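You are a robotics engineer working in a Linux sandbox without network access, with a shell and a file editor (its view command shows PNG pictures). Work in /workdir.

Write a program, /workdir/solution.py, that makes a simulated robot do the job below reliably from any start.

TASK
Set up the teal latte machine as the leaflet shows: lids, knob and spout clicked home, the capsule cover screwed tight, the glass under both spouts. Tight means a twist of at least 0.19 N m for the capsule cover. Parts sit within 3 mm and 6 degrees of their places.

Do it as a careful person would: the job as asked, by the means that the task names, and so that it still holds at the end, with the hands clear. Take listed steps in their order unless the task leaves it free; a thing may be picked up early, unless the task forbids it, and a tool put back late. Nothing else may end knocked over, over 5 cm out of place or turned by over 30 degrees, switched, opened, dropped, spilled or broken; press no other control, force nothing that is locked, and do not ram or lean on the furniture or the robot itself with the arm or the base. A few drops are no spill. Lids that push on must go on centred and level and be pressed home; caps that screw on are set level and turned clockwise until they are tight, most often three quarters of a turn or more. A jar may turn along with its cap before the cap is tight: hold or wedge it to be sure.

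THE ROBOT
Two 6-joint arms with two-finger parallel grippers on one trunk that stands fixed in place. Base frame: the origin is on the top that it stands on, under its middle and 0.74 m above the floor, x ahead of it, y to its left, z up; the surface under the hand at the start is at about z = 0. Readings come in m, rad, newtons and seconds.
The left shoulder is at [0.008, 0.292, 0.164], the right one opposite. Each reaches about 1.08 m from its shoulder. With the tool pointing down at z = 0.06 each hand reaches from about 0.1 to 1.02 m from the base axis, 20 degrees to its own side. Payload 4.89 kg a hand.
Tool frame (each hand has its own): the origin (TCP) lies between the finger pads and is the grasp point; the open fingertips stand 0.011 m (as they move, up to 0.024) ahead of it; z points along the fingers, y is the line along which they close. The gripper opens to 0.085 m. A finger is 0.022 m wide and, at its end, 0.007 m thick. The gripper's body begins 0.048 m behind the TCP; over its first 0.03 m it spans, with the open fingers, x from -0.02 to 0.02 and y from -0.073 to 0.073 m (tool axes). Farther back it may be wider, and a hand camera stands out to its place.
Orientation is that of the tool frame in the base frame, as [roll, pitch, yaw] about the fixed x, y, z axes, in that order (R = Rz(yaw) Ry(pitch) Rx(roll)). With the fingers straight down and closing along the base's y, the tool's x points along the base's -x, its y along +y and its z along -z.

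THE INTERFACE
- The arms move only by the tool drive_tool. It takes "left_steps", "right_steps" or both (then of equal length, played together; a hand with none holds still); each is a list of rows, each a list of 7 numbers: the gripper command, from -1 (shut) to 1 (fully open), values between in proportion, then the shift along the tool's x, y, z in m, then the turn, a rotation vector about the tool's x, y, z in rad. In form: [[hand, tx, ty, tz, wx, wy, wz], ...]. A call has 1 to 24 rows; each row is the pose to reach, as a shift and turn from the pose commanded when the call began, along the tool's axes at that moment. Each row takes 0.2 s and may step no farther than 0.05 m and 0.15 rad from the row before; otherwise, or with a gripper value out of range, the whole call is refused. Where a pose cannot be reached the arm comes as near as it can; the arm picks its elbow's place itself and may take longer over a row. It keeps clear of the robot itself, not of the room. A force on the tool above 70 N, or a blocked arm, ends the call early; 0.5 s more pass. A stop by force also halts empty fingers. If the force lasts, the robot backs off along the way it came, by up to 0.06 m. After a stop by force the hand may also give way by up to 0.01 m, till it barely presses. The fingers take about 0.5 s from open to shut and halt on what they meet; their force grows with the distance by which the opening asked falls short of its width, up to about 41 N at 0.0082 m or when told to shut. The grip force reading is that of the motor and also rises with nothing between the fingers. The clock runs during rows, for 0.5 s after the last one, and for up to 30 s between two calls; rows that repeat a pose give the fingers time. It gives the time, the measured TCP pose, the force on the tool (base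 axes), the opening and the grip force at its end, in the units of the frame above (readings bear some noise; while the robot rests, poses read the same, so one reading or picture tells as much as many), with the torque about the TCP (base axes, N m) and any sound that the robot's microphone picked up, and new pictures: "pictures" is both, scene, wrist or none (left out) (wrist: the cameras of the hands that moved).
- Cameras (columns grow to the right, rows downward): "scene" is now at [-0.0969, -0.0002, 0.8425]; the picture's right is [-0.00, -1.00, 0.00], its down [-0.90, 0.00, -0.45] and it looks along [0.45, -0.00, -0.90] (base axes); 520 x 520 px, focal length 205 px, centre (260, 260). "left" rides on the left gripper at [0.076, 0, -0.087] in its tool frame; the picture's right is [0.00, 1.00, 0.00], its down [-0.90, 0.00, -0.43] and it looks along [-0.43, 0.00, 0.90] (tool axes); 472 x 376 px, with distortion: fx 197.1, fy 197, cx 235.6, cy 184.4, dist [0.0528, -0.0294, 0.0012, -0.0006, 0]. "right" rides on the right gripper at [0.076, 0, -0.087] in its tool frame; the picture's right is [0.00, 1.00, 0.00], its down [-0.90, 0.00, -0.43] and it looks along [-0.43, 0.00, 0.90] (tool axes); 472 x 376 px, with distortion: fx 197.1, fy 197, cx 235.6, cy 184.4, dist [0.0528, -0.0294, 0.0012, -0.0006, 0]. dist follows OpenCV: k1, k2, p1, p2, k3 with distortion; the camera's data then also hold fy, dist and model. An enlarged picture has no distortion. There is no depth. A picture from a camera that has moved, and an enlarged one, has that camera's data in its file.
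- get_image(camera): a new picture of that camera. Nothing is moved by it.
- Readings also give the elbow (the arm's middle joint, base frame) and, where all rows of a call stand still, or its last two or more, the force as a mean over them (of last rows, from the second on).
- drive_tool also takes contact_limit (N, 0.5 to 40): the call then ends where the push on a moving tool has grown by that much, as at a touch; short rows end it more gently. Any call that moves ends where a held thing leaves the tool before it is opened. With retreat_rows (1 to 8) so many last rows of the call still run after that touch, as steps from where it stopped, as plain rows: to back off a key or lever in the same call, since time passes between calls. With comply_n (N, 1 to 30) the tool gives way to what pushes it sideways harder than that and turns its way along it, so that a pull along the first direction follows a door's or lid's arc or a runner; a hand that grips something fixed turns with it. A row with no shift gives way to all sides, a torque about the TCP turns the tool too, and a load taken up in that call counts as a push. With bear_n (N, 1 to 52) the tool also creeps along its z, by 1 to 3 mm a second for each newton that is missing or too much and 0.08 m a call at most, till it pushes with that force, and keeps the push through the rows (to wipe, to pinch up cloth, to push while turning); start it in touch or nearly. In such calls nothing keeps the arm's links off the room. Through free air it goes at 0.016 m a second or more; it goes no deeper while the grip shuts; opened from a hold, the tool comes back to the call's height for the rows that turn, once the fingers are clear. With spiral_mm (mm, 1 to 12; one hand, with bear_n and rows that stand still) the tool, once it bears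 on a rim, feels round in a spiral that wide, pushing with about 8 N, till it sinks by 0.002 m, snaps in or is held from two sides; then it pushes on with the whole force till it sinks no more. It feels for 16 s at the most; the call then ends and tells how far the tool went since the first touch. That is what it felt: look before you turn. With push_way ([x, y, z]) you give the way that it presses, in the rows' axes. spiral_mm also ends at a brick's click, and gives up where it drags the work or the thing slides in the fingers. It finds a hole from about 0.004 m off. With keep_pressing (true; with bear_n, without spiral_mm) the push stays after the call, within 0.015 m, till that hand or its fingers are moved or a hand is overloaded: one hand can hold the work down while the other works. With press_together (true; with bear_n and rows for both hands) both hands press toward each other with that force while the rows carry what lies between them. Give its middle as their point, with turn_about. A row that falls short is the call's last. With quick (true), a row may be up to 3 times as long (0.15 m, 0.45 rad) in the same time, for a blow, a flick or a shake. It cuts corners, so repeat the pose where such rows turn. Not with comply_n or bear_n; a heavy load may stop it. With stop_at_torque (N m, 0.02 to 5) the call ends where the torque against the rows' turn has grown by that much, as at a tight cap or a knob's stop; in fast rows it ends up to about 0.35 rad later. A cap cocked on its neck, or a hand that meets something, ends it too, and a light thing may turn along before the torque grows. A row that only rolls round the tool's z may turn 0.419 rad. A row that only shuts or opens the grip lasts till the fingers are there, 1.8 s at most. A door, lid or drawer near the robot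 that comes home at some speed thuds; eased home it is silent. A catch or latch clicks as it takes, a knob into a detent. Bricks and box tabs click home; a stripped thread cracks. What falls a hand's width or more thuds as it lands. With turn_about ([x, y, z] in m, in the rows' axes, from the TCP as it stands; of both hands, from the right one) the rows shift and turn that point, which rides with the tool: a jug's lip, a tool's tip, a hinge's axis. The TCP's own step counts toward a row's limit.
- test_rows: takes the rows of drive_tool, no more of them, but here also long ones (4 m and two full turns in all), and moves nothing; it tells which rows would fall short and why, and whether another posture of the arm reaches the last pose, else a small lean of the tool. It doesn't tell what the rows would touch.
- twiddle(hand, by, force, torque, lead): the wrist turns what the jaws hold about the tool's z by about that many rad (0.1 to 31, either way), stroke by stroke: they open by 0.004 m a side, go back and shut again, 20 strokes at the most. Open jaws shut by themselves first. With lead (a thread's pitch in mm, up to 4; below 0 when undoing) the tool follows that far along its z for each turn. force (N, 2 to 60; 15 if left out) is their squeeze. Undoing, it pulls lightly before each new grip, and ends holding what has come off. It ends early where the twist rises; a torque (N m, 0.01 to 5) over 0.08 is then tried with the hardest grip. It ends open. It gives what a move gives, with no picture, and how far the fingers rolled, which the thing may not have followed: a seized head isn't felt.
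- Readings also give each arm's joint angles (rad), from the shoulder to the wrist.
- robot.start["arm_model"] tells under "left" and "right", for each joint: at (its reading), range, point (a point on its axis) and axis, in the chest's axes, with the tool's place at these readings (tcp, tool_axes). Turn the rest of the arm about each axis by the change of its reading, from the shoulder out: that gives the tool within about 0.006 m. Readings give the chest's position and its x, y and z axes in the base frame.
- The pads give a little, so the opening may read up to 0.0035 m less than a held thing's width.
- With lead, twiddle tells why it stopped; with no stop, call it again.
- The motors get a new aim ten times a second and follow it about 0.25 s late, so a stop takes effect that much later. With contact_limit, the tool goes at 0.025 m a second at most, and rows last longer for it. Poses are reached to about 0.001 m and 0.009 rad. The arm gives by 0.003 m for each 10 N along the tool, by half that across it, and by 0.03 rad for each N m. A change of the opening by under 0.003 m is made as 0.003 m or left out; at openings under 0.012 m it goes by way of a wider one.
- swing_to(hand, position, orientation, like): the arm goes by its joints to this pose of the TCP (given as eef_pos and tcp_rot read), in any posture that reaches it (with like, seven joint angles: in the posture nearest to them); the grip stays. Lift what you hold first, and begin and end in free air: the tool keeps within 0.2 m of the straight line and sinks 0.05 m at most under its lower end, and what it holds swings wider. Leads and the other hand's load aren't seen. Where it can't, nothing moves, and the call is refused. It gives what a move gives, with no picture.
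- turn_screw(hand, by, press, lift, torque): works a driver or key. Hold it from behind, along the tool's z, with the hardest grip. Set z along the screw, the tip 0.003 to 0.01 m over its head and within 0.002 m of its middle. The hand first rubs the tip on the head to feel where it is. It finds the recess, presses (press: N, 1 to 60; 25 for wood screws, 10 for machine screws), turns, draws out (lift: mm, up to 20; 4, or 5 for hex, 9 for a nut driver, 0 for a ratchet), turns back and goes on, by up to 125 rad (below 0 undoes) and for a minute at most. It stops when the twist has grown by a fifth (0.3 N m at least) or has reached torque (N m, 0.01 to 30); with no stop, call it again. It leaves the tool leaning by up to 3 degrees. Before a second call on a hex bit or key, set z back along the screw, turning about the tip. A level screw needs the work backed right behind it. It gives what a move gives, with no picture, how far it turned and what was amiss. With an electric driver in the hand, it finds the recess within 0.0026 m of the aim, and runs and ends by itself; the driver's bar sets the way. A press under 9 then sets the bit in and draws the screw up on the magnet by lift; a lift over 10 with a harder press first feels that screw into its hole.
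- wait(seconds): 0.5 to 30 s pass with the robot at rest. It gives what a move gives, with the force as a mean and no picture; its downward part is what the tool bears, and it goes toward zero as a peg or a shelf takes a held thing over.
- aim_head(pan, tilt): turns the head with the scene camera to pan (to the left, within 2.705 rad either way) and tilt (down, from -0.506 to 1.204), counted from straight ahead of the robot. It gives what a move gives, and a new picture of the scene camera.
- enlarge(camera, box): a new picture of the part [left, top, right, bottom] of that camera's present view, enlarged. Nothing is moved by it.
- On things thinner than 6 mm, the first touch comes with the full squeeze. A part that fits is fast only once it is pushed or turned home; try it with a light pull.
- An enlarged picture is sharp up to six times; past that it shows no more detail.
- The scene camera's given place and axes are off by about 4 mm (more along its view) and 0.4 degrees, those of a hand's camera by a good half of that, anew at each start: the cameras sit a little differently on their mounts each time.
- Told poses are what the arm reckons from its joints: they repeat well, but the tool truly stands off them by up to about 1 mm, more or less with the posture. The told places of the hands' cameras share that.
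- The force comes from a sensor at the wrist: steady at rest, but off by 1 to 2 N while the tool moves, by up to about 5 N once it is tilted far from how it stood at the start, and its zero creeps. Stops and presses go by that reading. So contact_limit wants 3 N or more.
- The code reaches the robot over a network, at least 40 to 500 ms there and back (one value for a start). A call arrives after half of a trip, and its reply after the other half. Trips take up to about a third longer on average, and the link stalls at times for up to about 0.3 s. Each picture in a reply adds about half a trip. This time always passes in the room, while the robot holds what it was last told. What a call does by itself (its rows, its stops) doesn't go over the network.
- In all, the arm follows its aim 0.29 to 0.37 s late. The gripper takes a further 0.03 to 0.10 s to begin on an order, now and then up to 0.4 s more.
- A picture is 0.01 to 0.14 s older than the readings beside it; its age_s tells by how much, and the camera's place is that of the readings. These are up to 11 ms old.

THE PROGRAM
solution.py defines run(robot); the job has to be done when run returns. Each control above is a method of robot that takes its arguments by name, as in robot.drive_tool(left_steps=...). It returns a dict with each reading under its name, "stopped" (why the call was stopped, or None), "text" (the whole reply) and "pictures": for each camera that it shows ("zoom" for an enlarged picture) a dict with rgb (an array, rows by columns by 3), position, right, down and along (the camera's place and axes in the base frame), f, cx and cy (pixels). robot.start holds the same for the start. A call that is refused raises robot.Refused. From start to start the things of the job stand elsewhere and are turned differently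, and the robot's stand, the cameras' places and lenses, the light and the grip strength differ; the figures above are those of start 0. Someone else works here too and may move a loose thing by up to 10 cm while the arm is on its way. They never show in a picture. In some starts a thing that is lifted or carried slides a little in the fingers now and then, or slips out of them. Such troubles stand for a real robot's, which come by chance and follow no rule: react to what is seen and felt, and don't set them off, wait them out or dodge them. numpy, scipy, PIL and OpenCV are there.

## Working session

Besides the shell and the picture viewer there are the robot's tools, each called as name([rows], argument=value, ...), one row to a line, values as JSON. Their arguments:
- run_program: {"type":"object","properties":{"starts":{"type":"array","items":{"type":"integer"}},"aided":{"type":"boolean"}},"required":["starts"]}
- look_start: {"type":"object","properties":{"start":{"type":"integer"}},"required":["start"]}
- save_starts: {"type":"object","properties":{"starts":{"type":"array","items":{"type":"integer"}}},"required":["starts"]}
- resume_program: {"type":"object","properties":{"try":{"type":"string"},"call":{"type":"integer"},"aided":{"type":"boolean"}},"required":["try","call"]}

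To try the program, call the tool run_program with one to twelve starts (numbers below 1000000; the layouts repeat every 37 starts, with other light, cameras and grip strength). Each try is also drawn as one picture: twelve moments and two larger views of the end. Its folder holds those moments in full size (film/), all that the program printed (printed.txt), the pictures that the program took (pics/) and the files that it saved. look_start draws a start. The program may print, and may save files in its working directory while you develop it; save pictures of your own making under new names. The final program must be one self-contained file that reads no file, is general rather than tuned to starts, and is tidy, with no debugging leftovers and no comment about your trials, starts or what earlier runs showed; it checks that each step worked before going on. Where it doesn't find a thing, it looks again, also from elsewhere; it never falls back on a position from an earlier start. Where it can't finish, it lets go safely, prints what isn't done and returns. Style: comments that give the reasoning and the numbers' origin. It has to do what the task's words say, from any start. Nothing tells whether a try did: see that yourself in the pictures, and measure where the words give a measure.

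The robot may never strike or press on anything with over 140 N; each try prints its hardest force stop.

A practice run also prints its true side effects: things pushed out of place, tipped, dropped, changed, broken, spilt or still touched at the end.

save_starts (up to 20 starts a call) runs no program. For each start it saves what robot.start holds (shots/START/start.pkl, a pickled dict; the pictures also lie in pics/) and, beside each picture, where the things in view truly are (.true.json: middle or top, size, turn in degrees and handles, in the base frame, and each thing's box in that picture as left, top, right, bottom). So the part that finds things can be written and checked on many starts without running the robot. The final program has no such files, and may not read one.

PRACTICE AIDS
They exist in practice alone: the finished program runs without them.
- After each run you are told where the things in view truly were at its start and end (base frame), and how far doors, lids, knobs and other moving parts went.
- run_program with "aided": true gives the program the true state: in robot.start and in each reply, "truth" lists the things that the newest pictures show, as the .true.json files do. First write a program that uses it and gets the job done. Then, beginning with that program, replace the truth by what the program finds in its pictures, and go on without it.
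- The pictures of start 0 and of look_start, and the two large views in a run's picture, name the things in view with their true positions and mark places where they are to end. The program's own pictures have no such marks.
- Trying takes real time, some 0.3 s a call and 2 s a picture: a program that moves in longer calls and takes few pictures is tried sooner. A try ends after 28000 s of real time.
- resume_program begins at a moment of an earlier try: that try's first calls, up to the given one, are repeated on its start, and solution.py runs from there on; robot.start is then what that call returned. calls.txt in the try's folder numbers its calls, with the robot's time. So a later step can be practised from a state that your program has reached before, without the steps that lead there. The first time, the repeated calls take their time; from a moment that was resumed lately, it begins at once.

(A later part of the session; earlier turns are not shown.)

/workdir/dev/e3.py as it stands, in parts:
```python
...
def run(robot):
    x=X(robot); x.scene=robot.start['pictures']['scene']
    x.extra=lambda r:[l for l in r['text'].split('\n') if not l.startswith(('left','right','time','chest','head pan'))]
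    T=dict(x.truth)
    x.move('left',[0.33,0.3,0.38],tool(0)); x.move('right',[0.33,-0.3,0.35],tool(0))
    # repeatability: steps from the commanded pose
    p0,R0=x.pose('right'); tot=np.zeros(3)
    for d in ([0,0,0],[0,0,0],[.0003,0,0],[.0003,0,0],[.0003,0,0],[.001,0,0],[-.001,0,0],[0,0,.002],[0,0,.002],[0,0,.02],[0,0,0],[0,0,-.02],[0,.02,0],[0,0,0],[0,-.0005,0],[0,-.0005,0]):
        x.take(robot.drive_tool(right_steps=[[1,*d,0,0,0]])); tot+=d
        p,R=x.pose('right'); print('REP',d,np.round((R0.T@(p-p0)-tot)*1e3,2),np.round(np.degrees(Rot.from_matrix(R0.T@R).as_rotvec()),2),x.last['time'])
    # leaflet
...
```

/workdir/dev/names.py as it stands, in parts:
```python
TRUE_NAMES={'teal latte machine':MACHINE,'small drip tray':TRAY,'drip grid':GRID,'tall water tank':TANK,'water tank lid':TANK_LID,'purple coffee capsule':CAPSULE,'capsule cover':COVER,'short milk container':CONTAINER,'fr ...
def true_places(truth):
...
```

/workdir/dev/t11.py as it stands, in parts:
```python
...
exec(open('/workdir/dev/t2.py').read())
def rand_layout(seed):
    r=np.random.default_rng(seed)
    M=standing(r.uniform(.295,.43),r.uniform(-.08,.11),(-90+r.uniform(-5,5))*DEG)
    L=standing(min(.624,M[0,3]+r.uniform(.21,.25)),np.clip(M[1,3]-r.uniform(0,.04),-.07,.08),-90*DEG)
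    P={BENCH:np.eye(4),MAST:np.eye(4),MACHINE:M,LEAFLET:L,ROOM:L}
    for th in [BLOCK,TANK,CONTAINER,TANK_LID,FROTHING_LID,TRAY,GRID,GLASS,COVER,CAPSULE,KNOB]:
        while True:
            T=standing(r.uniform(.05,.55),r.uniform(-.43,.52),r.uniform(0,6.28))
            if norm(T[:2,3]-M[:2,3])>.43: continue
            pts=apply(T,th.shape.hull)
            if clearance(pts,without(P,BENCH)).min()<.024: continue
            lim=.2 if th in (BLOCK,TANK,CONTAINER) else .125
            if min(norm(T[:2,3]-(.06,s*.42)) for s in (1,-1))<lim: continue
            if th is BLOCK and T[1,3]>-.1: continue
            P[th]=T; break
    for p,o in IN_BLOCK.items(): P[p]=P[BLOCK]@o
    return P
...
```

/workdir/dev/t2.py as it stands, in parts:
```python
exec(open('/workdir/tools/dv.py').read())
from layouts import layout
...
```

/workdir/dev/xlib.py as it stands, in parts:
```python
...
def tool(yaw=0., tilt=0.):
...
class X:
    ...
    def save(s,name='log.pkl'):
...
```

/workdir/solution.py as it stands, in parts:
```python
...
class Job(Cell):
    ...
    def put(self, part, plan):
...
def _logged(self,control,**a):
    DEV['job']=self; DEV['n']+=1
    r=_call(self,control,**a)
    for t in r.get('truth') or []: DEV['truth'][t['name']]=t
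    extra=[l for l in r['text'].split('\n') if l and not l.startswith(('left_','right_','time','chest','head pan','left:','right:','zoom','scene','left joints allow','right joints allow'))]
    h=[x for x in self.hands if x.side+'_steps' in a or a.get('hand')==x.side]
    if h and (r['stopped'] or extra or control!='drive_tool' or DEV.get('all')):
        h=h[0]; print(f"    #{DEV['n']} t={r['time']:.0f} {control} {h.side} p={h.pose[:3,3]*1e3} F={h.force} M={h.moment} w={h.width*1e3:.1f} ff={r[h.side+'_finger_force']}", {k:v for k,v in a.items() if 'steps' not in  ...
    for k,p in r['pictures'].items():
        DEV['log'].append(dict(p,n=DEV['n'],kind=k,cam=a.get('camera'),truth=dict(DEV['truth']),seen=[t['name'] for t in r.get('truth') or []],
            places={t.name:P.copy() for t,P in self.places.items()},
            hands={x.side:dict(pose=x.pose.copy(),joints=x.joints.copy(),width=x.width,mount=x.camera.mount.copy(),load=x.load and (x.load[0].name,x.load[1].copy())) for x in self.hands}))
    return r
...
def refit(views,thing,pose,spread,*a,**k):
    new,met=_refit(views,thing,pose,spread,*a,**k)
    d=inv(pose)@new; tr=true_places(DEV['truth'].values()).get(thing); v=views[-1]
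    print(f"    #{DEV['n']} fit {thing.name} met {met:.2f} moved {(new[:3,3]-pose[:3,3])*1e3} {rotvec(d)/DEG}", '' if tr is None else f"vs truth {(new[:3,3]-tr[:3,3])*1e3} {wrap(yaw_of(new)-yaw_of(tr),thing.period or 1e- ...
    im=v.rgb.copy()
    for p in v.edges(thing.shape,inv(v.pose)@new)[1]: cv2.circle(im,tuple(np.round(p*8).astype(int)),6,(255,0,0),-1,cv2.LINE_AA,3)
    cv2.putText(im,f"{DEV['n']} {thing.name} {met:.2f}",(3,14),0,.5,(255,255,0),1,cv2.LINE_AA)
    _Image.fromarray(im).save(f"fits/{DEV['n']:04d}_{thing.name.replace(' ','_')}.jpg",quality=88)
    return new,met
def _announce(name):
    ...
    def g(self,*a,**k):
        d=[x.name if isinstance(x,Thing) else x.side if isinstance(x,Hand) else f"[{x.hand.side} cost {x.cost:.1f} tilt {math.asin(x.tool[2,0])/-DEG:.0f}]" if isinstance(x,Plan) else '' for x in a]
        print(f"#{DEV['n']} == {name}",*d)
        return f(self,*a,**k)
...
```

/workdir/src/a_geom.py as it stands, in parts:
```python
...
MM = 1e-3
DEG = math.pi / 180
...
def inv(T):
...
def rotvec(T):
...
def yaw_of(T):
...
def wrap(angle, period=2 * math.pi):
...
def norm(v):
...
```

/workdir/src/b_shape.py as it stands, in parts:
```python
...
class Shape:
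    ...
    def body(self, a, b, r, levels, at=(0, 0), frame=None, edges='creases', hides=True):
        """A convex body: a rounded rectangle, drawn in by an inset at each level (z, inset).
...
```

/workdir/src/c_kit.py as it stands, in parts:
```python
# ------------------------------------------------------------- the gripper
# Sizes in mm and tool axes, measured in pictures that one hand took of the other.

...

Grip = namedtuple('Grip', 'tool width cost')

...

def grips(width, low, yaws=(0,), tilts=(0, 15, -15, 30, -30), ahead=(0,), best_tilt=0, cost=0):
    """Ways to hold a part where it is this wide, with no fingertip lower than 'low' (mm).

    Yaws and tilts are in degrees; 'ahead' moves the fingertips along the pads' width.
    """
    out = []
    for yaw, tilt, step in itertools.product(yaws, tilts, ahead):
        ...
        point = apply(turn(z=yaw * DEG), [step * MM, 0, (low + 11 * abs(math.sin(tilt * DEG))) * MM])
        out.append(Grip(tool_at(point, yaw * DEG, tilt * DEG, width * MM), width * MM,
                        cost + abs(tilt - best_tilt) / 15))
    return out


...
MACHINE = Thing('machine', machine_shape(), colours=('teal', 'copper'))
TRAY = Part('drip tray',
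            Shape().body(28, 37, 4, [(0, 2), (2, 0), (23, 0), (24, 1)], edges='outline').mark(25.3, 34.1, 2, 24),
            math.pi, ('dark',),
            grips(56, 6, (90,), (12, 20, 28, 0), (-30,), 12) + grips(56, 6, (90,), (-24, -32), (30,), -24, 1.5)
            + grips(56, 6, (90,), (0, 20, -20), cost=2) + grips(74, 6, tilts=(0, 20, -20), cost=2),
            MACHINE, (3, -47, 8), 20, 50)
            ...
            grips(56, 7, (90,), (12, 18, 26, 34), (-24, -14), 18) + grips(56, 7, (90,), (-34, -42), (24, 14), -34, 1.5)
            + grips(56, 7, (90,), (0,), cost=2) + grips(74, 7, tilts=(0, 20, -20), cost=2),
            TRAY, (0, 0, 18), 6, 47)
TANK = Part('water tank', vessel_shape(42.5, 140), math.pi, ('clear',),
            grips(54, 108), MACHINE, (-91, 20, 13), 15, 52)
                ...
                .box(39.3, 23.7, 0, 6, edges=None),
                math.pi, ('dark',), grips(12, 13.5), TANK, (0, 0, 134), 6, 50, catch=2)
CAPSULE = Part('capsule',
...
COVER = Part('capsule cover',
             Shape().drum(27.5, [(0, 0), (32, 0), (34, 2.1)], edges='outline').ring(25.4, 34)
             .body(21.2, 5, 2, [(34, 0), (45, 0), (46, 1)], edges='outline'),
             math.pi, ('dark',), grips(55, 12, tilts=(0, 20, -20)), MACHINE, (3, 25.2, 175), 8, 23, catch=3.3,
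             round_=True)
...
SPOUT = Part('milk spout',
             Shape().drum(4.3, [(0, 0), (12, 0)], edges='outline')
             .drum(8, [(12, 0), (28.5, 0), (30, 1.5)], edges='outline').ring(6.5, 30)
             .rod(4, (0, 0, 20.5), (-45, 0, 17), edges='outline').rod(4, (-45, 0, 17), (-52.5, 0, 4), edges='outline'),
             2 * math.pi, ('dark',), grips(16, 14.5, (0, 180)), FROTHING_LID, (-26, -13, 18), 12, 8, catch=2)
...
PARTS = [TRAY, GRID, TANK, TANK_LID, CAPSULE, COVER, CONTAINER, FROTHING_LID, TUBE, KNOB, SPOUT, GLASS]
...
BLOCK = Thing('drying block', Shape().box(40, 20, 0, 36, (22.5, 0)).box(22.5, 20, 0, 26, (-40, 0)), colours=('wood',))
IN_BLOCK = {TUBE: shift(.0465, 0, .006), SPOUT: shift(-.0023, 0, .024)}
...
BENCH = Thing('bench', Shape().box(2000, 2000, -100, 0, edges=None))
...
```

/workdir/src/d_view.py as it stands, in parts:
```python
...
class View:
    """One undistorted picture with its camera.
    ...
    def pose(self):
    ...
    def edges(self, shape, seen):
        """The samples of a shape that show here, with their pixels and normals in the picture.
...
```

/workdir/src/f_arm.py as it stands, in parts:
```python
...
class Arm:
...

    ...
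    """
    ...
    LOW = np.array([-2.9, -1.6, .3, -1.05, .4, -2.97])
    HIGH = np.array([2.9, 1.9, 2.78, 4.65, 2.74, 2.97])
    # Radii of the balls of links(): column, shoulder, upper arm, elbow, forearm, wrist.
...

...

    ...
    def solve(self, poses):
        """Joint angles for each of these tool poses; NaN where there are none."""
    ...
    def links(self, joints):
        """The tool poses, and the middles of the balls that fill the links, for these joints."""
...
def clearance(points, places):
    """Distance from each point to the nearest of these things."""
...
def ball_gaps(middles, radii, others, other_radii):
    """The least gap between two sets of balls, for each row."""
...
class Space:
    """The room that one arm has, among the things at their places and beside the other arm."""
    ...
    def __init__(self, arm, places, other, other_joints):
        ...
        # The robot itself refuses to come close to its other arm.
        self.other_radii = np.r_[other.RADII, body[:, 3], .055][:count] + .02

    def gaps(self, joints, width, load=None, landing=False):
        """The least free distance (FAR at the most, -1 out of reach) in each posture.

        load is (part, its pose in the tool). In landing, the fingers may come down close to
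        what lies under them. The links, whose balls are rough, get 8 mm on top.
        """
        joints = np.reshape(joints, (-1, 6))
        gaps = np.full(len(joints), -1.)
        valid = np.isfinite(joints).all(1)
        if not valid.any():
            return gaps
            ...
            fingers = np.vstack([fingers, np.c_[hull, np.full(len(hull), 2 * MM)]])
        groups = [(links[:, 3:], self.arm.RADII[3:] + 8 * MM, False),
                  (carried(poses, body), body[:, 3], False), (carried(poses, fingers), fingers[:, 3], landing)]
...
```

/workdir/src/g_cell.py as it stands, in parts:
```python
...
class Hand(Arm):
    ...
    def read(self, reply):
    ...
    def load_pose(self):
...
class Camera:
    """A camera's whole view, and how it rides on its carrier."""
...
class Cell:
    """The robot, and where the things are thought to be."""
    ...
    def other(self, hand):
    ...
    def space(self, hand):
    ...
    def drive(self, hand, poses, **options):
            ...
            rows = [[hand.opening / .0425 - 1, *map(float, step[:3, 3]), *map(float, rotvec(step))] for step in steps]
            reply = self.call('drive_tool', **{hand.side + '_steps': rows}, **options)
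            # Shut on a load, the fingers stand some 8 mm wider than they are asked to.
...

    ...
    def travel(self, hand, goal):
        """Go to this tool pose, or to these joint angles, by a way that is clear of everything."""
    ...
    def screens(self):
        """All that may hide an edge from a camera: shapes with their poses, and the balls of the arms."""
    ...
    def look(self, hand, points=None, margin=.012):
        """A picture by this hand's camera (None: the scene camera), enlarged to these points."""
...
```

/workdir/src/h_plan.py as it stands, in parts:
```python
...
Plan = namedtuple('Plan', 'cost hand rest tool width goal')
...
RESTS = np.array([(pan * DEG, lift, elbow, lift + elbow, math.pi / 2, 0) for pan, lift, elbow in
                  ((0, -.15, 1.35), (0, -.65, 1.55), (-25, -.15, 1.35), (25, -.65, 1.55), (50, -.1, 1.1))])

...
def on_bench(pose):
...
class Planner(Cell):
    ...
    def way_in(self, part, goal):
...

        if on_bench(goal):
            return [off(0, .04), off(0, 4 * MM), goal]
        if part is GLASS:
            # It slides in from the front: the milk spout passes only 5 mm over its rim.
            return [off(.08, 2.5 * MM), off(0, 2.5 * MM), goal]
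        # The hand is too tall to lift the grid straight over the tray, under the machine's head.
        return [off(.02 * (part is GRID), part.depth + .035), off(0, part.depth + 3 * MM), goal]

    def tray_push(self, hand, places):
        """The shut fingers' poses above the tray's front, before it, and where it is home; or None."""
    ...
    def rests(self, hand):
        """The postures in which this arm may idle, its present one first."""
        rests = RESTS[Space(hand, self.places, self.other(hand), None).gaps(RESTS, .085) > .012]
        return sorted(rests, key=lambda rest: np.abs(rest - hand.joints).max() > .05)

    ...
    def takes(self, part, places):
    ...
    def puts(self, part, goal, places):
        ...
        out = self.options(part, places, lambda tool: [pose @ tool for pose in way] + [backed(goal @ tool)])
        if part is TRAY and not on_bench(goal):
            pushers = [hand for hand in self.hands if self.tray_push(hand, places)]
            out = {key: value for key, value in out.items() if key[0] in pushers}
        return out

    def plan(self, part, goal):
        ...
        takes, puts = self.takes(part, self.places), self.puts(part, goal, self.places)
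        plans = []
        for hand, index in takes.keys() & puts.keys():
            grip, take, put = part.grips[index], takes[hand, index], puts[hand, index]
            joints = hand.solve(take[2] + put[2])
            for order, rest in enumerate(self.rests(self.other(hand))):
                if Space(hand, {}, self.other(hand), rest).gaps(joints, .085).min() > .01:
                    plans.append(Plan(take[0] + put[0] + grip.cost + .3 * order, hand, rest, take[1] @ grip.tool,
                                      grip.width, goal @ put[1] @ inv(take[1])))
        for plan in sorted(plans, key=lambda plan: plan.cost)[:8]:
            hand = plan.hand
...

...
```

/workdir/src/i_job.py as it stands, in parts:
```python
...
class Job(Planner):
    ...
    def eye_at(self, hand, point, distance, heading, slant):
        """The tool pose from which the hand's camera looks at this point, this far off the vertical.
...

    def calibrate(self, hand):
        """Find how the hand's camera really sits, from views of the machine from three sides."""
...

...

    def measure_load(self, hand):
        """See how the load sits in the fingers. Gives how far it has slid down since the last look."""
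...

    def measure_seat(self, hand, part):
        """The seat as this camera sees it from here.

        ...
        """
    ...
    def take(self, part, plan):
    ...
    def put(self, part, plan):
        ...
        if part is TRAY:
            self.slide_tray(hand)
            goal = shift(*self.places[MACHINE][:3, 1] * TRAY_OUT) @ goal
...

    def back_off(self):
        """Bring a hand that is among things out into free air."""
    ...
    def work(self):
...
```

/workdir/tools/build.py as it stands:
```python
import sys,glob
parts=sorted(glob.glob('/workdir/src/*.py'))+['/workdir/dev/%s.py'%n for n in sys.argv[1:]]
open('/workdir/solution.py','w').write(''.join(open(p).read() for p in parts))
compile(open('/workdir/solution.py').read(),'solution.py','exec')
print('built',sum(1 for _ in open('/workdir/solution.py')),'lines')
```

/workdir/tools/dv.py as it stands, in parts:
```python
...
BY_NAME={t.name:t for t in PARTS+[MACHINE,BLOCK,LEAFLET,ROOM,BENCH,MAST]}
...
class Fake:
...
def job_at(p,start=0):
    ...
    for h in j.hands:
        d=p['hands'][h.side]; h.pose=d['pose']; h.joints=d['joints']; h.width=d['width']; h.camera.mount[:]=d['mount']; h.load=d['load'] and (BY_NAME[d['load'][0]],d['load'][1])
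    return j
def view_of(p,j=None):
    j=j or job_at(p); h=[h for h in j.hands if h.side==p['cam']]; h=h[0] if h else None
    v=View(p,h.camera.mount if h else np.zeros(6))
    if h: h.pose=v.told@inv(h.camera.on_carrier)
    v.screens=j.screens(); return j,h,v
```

```bash
cd /workdir && python3 - <<'E'
def sub(path,a,b,n=1):
    s=open(path).read(); assert a in s,(path,a); open(path,'w').write(s.replace(a,b,n))
sub('src/f_arm.py','''HIGH = np.array([2.9, 1.9, 2.78,''','''HIGH = np.array([2.9, 1.9, 2.81,''')
sub('src/f_arm.py','''        self.other_radii = np.r_[other.RADII, body[:, 3], .055][:count] + .02
''','''        self.other_radii = np.r_[other.RADII, body[:, 3], .055][:count] + .02
        # The shoulder sweeps low round the column. No way leads past a tall thing that stands there.
        pans = np.arange(-2, 2.5, .02)
        shoulders = arm.links(np.outer(pans, (1, 0, 0, 0, 0, 0)))[1][:, 3:6]
        blocked = pans[(clearance(shoulders, places) - arm.RADII[3:6]).min(1) < 6 * MM] - arm.joints[0]
        self.pans = arm.joints[0] + np.array([blocked[blocked < 0].max(initial=-9) - .001,
                                              blocked[blocked > 0].min(initial=9) + .001])
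''')
sub('src/f_arm.py','''        valid = np.isfinite(joints).all(1)
''','''        valid = np.isfinite(joints).all(1) & (joints[:, 0] > self.pans[0]) & (joints[:, 0] < self.pans[1])
''')
sub('src/f_arm.py','''(links[:, 3:], self.arm.RADII[3:] + 8 * MM, False)''','''(links[:, 6:], self.arm.RADII[6:] + 4 * MM, False)''')
sub('src/f_arm.py','''get 8 mm on top''','''get 4 mm on top''')
sub('src/h_plan.py','''((0, -.15, 1.35), (0, -.65, 1.55), (-25, -.15, 1.35), (25, -.65, 1.55), (50, -.1, 1.1))])''','''((0, -.15, 1.35), (0, -.65, 1.55), (-25, -.15, 1.35), (20, -.15, 1.2), (25, -.65, 1.55),
                   (45, -.1, 1.), (45, -.4, 1.1), (60, -.05, .75), (60, -.35, .9), (75, 0, .6), (75, -.25, .7))])''')
sub('src/h_plan.py','''            for order, rest in enumerate(self.rests(self.other(hand))):
                if Space(hand, {}, self.other(hand), rest).gaps(joints, .085).min() > .01:
                    plans.append(Plan(take[0] + put[0] + grip.cost + .3 * order, hand, rest, take[1] @ grip.tool,
                                      grip.width, goal @ put[1] @ inv(take[1])))
''','''            clear = ((order, rest) for order, (rest, space) in enumerate(beside[hand])
                     if space.gaps(joints, .085).min() > 5 * MM)
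            plans += [Plan(take[0] + put[0] + grip.cost + .3 * order, hand, rest, take[1] @ grip.tool, grip.width,
                           goal @ put[1] @ inv(take[1])) for order, rest in itertools.islice(clear, 2)]
''')
sub('src/h_plan.py','''        plans = []
        for hand, index in takes.keys() & puts.keys():''','''        beside = {hand: [(rest, Space(hand, {}, self.other(hand), rest)) for rest in self.rests(self.other(hand))]
                  for hand in self.hands}
        plans = []
        for hand, index in filter(puts.get, takes):''')
sub('src/c_kit.py','tilts=(0, 15, -15, 30, -30), ahead','tilts=(0, 15, -15, 30, -30, 45, -45), ahead')
sub('src/c_kit.py',"grips(12, 13.5), TANK,","grips(12, 13.5) + grips(43, 13.5, (90,), cost=1.5), TANK,")
sub('src/c_kit.py',"grips(56, 6, (90,), (0, 20, -20), cost=2) + grips(74, 6, tilts=(0, 20, -20), cost=2)","grips(56, 6, (90,), cost=2) + grips(74, 6, cost=2)")
sub('src/c_kit.py',"grips(56, 7, (90,), (0,), cost=2) + grips(74, 7, tilts=(0, 20, -20), cost=2)","grips(56, 7, (90,), (0,), cost=2) + grips(74, 7, cost=2)")
E
(timeout 570 python3 dev/t11.py 0 20 > /tmp/a.txt 2>&1 &  (timeout 570 python3 dev/t11.py 20 40) > /tmp/b.txt 2>&1; wait); cat /tmp/a.txt /tmp/b.txt
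```

```text
seed 0 [381. -29.] [] 10 s
seed 1 [364. 101.] ['drip grid for drip grid'] 10 s
seed 2 [330. -23.] [] 11 s
seed 3 [307. -35.] [] 9 s
seed 4 [422.  17.] [] 8 s
Traceback (most recent call last):
  File "/workdir/dev/t11.py", line 22, in <module>
    print('seed',seed,(j.places[MACHINE][:2,3]*1e3).round(),play(j,True),f'{time.time()-t0:.0f} s',flush=True)
                                                            ~~~~^^^^^^^^
  File "<string>", line 9, in play
IndexError: list index out of range
  drip grid       cost  11.2 right rest    0,-0.1 tilt   18 w 56 cam dir   -90 goal [285.71   7.73] t 0.5
seed 20 [333.   8.] ['drip grid for drip tray'] 15 s
seed 21 [400.  35.] [] 9 s
seed 22 [344. -42.] [] 15 s
seed 23 [389.  42.] ['drip tray for drip tray'] 11 s
seed 24 [340.  -3.] [] 15 s
Traceback (most recent call last):
  File "/workdir/dev/t11.py", line 22, in <module>
    print('seed',seed,(j.places[MACHINE][:2,3]*1e3).round(),play(j,True),f'{time.time()-t0:.0f} s',flush=True)
                                                            ~~~~^^^^^^^^
  File "<string>", line 9, in play
IndexError: list index out of range
```

```bash
cd /workdir && python3 - <<'E'
def sub(path,a,b,n=1):
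    s=open(path).read(); assert a in s,(path,a); open(path,'w').write(s.replace(a,b,n))
sub('src/f_arm.py','''        pans = np.arange(-2, 2.5, .02)
        shoulders = arm.links(np.outer(pans, (1, 0, 0, 0, 0, 0)))[1][:, 3:6]
        blocked = pans[(clearance(shoulders, places) - arm.RADII[3:6]).min(1) < 6 * MM] - arm.joints[0]
        self.pans = arm.joints[0] + np.array([blocked[blocked < 0].max(initial=-9) - .001,
                                              blocked[blocked > 0].min(initial=9) + .001])
''','''        swings = np.arange(-100, 101) * .025
        shoulders = arm.links(np.outer(arm.joints[0] + swings, (1, 0, 0, 0, 0, 0)))[1][:, 3:6]
        gaps = (clearance(shoulders, places) - arm.RADII[3:6]).min(1)
        blocked = swings[gaps < min(6 * MM, gaps[100] - MM)]
        self.pans = arm.joints[0] + (blocked[blocked < 0].max(initial=-9), blocked[blocked > 0].min(initial=9))
''')
sub('src/f_arm.py','''arm.joints[0] + (blocked[blocked < 0].max(initial=-9), blocked[blocked > 0].min(initial=9))''','''arm.joints[0] + np.r_[blocked[blocked < 0].max(initial=-9), blocked[blocked > 0].min(initial=9)]''')
sub('src/h_plan.py','''        return sorted(rests, key=lambda rest: np.abs(rest - hand.joints).max() > .05)''','''        return sorted(rests, key=lambda rest: np.abs(rest - hand.joints).max() > .05) or [hand.joints]''')
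sub('dev/t11.py','''            if th is BLOCK and''','''            if min(np.linalg.norm(pts[:,None]-h.links(h.joints)[1][0,3:6],axis=2).min() for h in H)<.085: continue
            if th is BLOCK and''')
sub('dev/t11.py','def rand_layout','H=Job(Fake(0)).hands\ndef rand_layout')
E
(timeout 570 python3 dev/t11.py 5 30 > /tmp/a.txt 2>&1 &  (timeout 570 python3 dev/t11.py 30 60) > /tmp/b.txt 2>&1; wait); cat /tmp/a.txt /tmp/b.txt
```

```text
seed 5 [404.  74.] [] 7 s
seed 6 [368. -15.] [] 19 s
seed 7 [379.  90.] [] 7 s
seed 8 [339. 108.] [] 8 s
seed 9 [412. -26.] [] 8 s
seed 10 [424. -41.] [] 7 s
seed 11 [312.  15.] ['frothing lid for frothing lid'] 12 s
seed 12 [329. 100.] ['water tank for drip tray'] 15 s
seed 13 [412.  83.] ['NONE suction tube'] 15 s
seed 14 [407. -11.] [] 10 s
seed 15 [389.  75.] ['drip tray for drip tray'] 10 s
seed 16 [372.   2.] [] 9 s
seed 17 [409. -49.] [] 13 s
seed 18 [349.  56.] ['drip tray for drip tray'] 12 s
  drip grid       cost  12.6 right rest   75,0.0 tilt   18 w 56 cam dir   -90 goal [304.67  94.77] t 0.5
seed 19 [352.  96.] [] 7 s
  drip grid       cost  11.2 right rest    0,-0.1 tilt   18 w 56 cam dir   -90 goal [285.71   7.73] t 0.5
seed 20 [333.   8.] ['drip grid for drip tray'] 15 s
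seed 21 [400.  35.] [] 9 s
seed 22 [344. -42.] [] 15 s
seed 23 [389.  42.] ['drip tray for drip tray'] 10 s
seed 24 [340.  -3.] ['drip grid for drip grid'] 12 s
seed 25 [317. -80.] [] 21 s
seed 26 [361. -35.] ['water tank for drip tray', 'drip grid for drip grid'] 22 s
seed 27 [389. -20.] [] 8 s
seed 28 [410.  88.] [] 9 s
seed 29 [302.  16.] ['NONE drip tray', 'NONE suction tube'] 31 s
  drip grid       cost  11.6 left  rest    0,-0.1 tilt  -34 w 56 cam dir    90 goal [279.74   1.88] t 1.4
seed 30 [327.   2.] [] 15 s
seed 31 [417. -67.] ['milk container for drip tray'] 13 s
seed 32 [317.  29.] [] 11 s
seed 33 [355.  28.] [] 8 s
  frothing lid    cost  15.0 right rest    0,-0.1 tilt  -30 w 76 cam dir    90 goal [246.33  -7.17] t 0.6
seed 34 [296.  86.] ['frothing lid for drip tray'] 22 s
  frothing lid    cost   9.6 left  rest    0,-0.1 tilt  -45 w 76 cam dir    90 goal [302.96 -91.03] t 0.6
seed 35 [341.   7.] [] 6 s
  drip tray       cost  10.2 right rest    0,-0.1 tilt   12 w 56 cam dir   -90 goal [248.76 -12.2 ] t 0.5
seed 36 [319.  -4.] [] 10 s
seed 37 [390.  46.] ['water tank for drip tray'] 15 s
  drip grid       cost  13.7 left  rest   20,-0.1 tilt  -42 w 56 cam dir    90 goal [313.73 -37.36] t 3.0
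seed 38 [361. -33.] ['frothing lid for frothing lid'] 13 s
seed 39 [363.  22.] ['water tank for drip tray'] 15 s
seed 40 [394.  52.] [] 7 s
seed 41 [424.  66.] [] 8 s
  frothing lid    cost  10.5 right rest    0,-0.1 tilt   30 w 76 cam dir   -90 goal [360.51 -94.24] t 1.8
seed 42 [399.   3.] [] 10 s
seed 43 [383. -72.] ['milk container for drip tray'] 17 s
  drip grid       cost  10.4 right rest    0,-0.1 tilt   18 w 56 cam dir   -90 goal [264.5  -33.19] t 0.5
  frothing lid    cost   9.9 left  rest    0,-0.1 tilt  -30 w 76 cam dir    90 goal [ 264.99 -125.21] t 0.7
seed 44 [312. -31.] ['drip grid for drip grid', 'drip grid for drip grid'] 15 s
seed 45 [372.  20.] ['milk container for drip tray'] 15 s
seed 46 [417. -65.] ['milk container for drip tray'] 17 s
seed 47 [395.  63.] ['drip grid for drip grid'] 12 s
seed 48 [347.  33.] [] 10 s
  drip tray       cost   9.7 left  rest    0,-0.1 tilt   12 w 56 cam dir   -90 goal [272.94  31.05] t 1.0
seed 49 [344.  33.] ['drip grid for drip grid'] 12 s
seed 50 [401.  78.] ['drip grid for drip grid'] 10 s
seed 51 [422. -22.] ['drip grid for drip grid'] 16 s
seed 52 [378.  29.] [] 8 s
seed 53 [297.  57.] [] 12 s
seed 54 [325.  19.] ['drip grid for drip grid'] 11 s
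seed 55 [407.  85.] ['frothing lid for drip tray'] 16 s
seed 56 [393. -77.] ['drip grid for drip grid'] 12 s
seed 57 [387.   9.] [] 13 s
  drip grid       cost   9.7 left  rest   45,-0.1 tilt   26 w 56 cam dir   -90 goal [289.63  86.28] t 0.5
seed 58 [337.  87.] ['milk container for drip tray'] 11 s
seed 59 [374.  77.] ['water tank for drip tray'] 12 s
```

```bash
cd /workdir && python3 - <<'E'
def sub(path,a,b,n=1):
    s=open(path).read(); assert a in s,(path,a); open(path,'w').write(s.replace(a,b,n))
sub('src/c_kit.py',"'Grip', 'tool width cost')","'Grip', 'tool width tilt cost')")
sub('src/c_kit.py',"width * MM,\n                        cost + abs","width * MM, abs(tilt),\n                        cost + abs")
sub('src/h_plan.py','''        if part is TRAY and not on_bench(goal):
            pushers = [hand for hand in self.hands if self.tray_push(hand, places)]
            out = {key: value for key, value in out.items() if key[0] in pushers}
        return out
''','''        if on_bench(goal):
            return out
        # The cover is turned about the tool's axis, and a push across that axis bends the wrist.
        steepest = 0 if part is COVER else 15 if part.catch and part not in IN_BLOCK else 90
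        hands = [hand for hand in self.hands if part is not TRAY or self.tray_push(hand, places)]
        return {(hand, index): option for (hand, index), option in out.items()
                if hand in hands and part.grips[index].tilt <= steepest}
''')
sub('src/i_job.py','''    def calibrate(self, hand):''','''    def go_and_see(self, hand, point, distance=.36, headings=range(0, 360, 45), slants=(10, 25, 40)):
        """Bring the hand's camera to the nearest free place from which it sees this point."""
        tools = np.array([self.eye_at(hand, point, distance, heading * DEG, slant * DEG)
                          for slant in slants for heading in headings])
        joints = hand.solve(tools)
        free = self.space(hand).gaps(joints, .085, hand.load) > .025
        costs = np.abs(joints - hand.joints) @ (1, 1, 1, .5, .5, .3) + 3 * np.repeat(slants, len(headings)) * DEG
        for index in np.argsort(costs):
            eye = (tools[index] @ hand.camera.on_carrier)[:3, 3]
            sight = np.linspace(eye, point, 12)[1:-1]
            arm = hand.links(joints[index])[1][0]
            if free[index] and ball_gaps(sight, np.zeros(10), arm, hand.RADII) > .02:
                self.travel(hand, joints[index])
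                return True
        return False

    def calibrate(self, hand):''')
E
cat > dev/log.py <<'E'

import pickle, traceback, os
from PIL import Image as _Image
np.set_printoptions(precision=2,suppress=True,linewidth=200)
DEV={'truth':{},'n':0,'log':[],'job':None,'fits':[]}
os.makedirs('fits',exist_ok=True)
SHAPES={id(t.shape):t for t in TRUE_NAMES.values()}
SOCKETS={id(p.socket):p for p in PARTS}
_call=Cell.call
def _logged(self,control,**a):
    DEV['job']=self; DEV['n']+=1
    r=_call(self,control,**a)
    for t in r.get('truth') or []:
        o=DEV['truth'].get(t['name']); DEV['truth'][t['name']]=t
        th=TRUE_NAMES.get(t['name'])
        if o and th in self.places and norm(np.subtract(o['centre'],t['centre']))>.004 and norm(np.subtract(t['centre'][:2],self.places[th][:2,3]))>.03 and th is not SPOUT: print(f"    #{DEV['n']} TRUTH MOVED {t['name']} {o['centre']} -> {t['centre']} tilt {t.get('tilt')}")
    extra=[l for l in r['text'].split('\n') if l and not l.startswith(('left_','right_','time','chest','head pan','left:','right:','zoom','scene','left joints allow','right joints allow'))]
    h=[x for x in self.hands if x.side+'_steps' in a or a.get('hand')==x.side]
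    if h and (r['stopped'] or extra or control!='drive_tool' or DEV.get('all')):
        h=h[0]; txt=' | '.join(extra).replace('the force on the tool changed by as much as was asked; the commanded pose now lies on the row\'s line, as far along as the tool got','TOUCH')
        print(f"    #{DEV['n']} t={r['time']:.0f} {control} {h.side} p={h.pose[:3,3]*1e3} F={h.force} M={np.array(r[h.side+'_moment'])} w={h.width*1e3:.1f} ff={r[h.side+'_finger_force']}", txt[:330])
    for k,p in r['pictures'].items():
        DEV['log'].append(dict(p,n=DEV['n'],kind=k,cam=a.get('camera'),truth=dict(DEV['truth']),seen=[t['name'] for t in r.get('truth') or []],stage=DEV.get('stage'),
            places={t.name:P.copy() for t,P in self.places.items()},seated=[t.name for t in self.seated],
            hands={x.side:dict(pose=x.pose.copy(),joints=x.joints.copy(),width=x.width,mount=x.camera.mount.copy(),on_carrier=x.camera.on_carrier,load=x.load and (x.load[0].name,x.load[1].copy())) for x in self.hands}))
        DEV['log'][-1]['rgb']=cv2.imencode('.png',p['rgb'])[1]
    return r
Cell.call=_logged
_refit=refit
def refit(views,shape,pose,spread,*a,**k):
    new,met=_refit(views,shape,pose,spread,*a,**k)
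    DEV['fits'].append((views[-1],shape,pose,new,met))
    return new,met
def _flush():
    F=DEV['fits']; DEV['fits']=[]
    for key in dict.fromkeys(id(f[1]) for f in F):
        G=[f for f in F if id(f[1])==key]; v,shape,_,new,met=max(G,key=lambda f:f[4]); pose=G[0][2]
        thing=SHAPES.get(key) or SOCKETS[key].host; name=thing.name+('' if key in SHAPES else ' socket')
        d=inv(pose)@new; tr=true_places(DEV['truth'].values()).get(thing)
        print(f"    #{DEV['n']} fit {name} met {met:.2f} moved {(new[:3,3]-pose[:3,3])*1e3} {rotvec(d)/DEG}", '' if tr is None else f"vs truth {(new[:3,3]-tr[:3,3])*1e3} {wrap(yaw_of(new)-yaw_of(tr),thing.period or 1e-9)/DEG:.1f}")
        im=v.rgb.copy()
        for p in v.edges(shape,inv(v.pose)@new)[1]: cv2.circle(im,tuple(np.round(p*8).astype(int)),6,(255,0,0),-1,cv2.LINE_AA,3)
        cv2.putText(im,f"{DEV['n']} {name} {met:.2f}",(3,14),0,.5,(255,255,0),1,cv2.LINE_AA)
        _Image.fromarray(im).save(f"fits/{DEV['n']:04d}_{name.replace(' ','_')}.jpg",quality=88)
def _wrap(name,announce,flush=False,after=None):
    f=getattr(Job,name,None)
    if f is None: return
    def g(self,*a,**k):
        d=[x.name if isinstance(x,Thing) else x.side if isinstance(x,Hand) else f"[{x.hand.side} cost {x.cost:.1f} tilt {math.asin(np.clip(x.tool[2,0],-1,1))/-DEG:.0f} w {x.width*1e3:.0f}{' BENCH' if on_bench(x.goal) else ''}]" if isinstance(x,Plan) else '' for x in a]
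        if announce: print(f"#{DEV['n']} == {name}",*d)
        old=DEV.get('stage'); DEV['stage']=name; was=DEV.get('all')
        if name in ('press',): DEV['all']=True
        if flush: DEV['fits']=[]
        try: return f(self,*a,**k)
        finally:
            DEV['stage']=old; DEV['all']=was
            if flush: _flush()
            if after: after(self,*a)
    setattr(Job,name,g)
def _short(self,hand,part,goal):
    if hand.load: print(f"    {part.name}: load - goal {(hand.load_pose[:3,3]-goal[:3,3])*1e3} F={hand.force}")
for _n in ('take','put','calibrate','slide_tray','screw','back_off','detour'): _wrap(_n,True)
for _n in ('measure','measure_load','measure_seat','check'): _wrap(_n,False,True)
for _n in ('insert','press'): _wrap(_n,False,after=_short)
def dev_save():
    pickle.dump(DEV['log'],open('log.pkl','wb'))
E
cat > dev/aided.py <<'E'

def _tiles(self):
    for x,y in itertools.product((.15,.45),(-.34,.02,.38)): self.look(None,np.array([(x+a,y+b,0) for a in (-.17,.17) for b in (-.19,.19)]),0)
def _survey(self):
    DEV['stage']='survey'
    for t in self.robot.start['truth']: DEV['truth'][t['name']]=t
    self.overviews=[]
    self.places.update(true_places(DEV['truth'].values()))
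    self.look(None); _tiles(self)
    self.look(None,np.array([(x,y,z) for x,z in ((.2,0),(.72,.38)) for y in (-.3,.32)]),0)
    for hand in self.hands:
        self.travel(self.other(hand),self.rests(self.other(hand))[0])
        self.calibrate(hand)
        print('mount',hand.camera.mount[:3]*1e3,hand.camera.mount[3:]/DEG,'machine',self.places[MACHINE][:3,3]*1e3,yaw_of(self.places[MACHINE])/DEG)
        s=-hand.mirror[1]
        for x,y in ((.16,.13),(.38,.35 if s>0 else .3)):
            c=np.array([x,s*y,0])
            if not self.go_and_see(hand,c): print('no vantage',c); continue
            self.look(hand)
            self.look(hand,c+[(a,b,0) for a in (-.17,.17) for b in (-.17,.17)],0)
            for u,v in itertools.product((-.1,.1),repeat=2): self.look(hand,c+[(u+a,v+b,0) for a in (-.11,.11) for b in (-.11,.11)],0)
        self.places.update({k:v for k,v in true_places(DEV['truth'].values()).items() if k is not MACHINE})
    self.travel(hand,self.rests(hand)[0]); _tiles(self)
    self.places.update({k:v for k,v in true_places(DEV['truth'].values()).items() if k is not MACHINE})
    print('missing',[p.name for p in PARTS if p not in self.places])
Job.survey=_survey
def _find_missing(self):
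    for p in PARTS:
        if p not in self.places:
            for h in self.hands: self.look(h)
            self.look(None)
            t=[t for n,t in DEV['truth'].items() if TRUE_NAMES.get(n) is p][0]; print('   find',{k:v for k,v in t.items() if k!='box'})
            self.places[p]=true_places(DEV['truth'].values())[p]
            if t.get('tilt',0)>10: raise SystemError('tipped')
Job.find_missing=_find_missing
def run(robot):
    try: Job(robot).work()
    except Exception: print(traceback.format_exc())
    dev_save()
E
python3 - <<'E'
s=open('/workdir/tools/dv.py').read()
a=s.index('def view_of')
s=s[:a]+'''def view_of(p,j=None):
    j=j or job_at(p); h=[h for h in j.hands if h.side==p['cam']]; h=h[0] if h else None
    if h: told=h.pose@h.camera.on_carrier
    else: told=Camera('scene',p,np.eye(4)).whole.told
    return j,h,View(p,told,h.camera.mount if h else np.zeros(6),*j.screens())
'''
s=s.replace("h.load=d['load']","h.camera.on_carrier=d.get('on_carrier',h.camera.on_carrier); h.load=d['load']").replace("    return j\n","    j.seated=[BY_NAME[n] for n in p.get('seated',[])]\n    return j\n")
open('/workdir/tools/dv.py','w').write(s)
E
python3 tools/build.py names log aided
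```

```text
built 1589 lines
```

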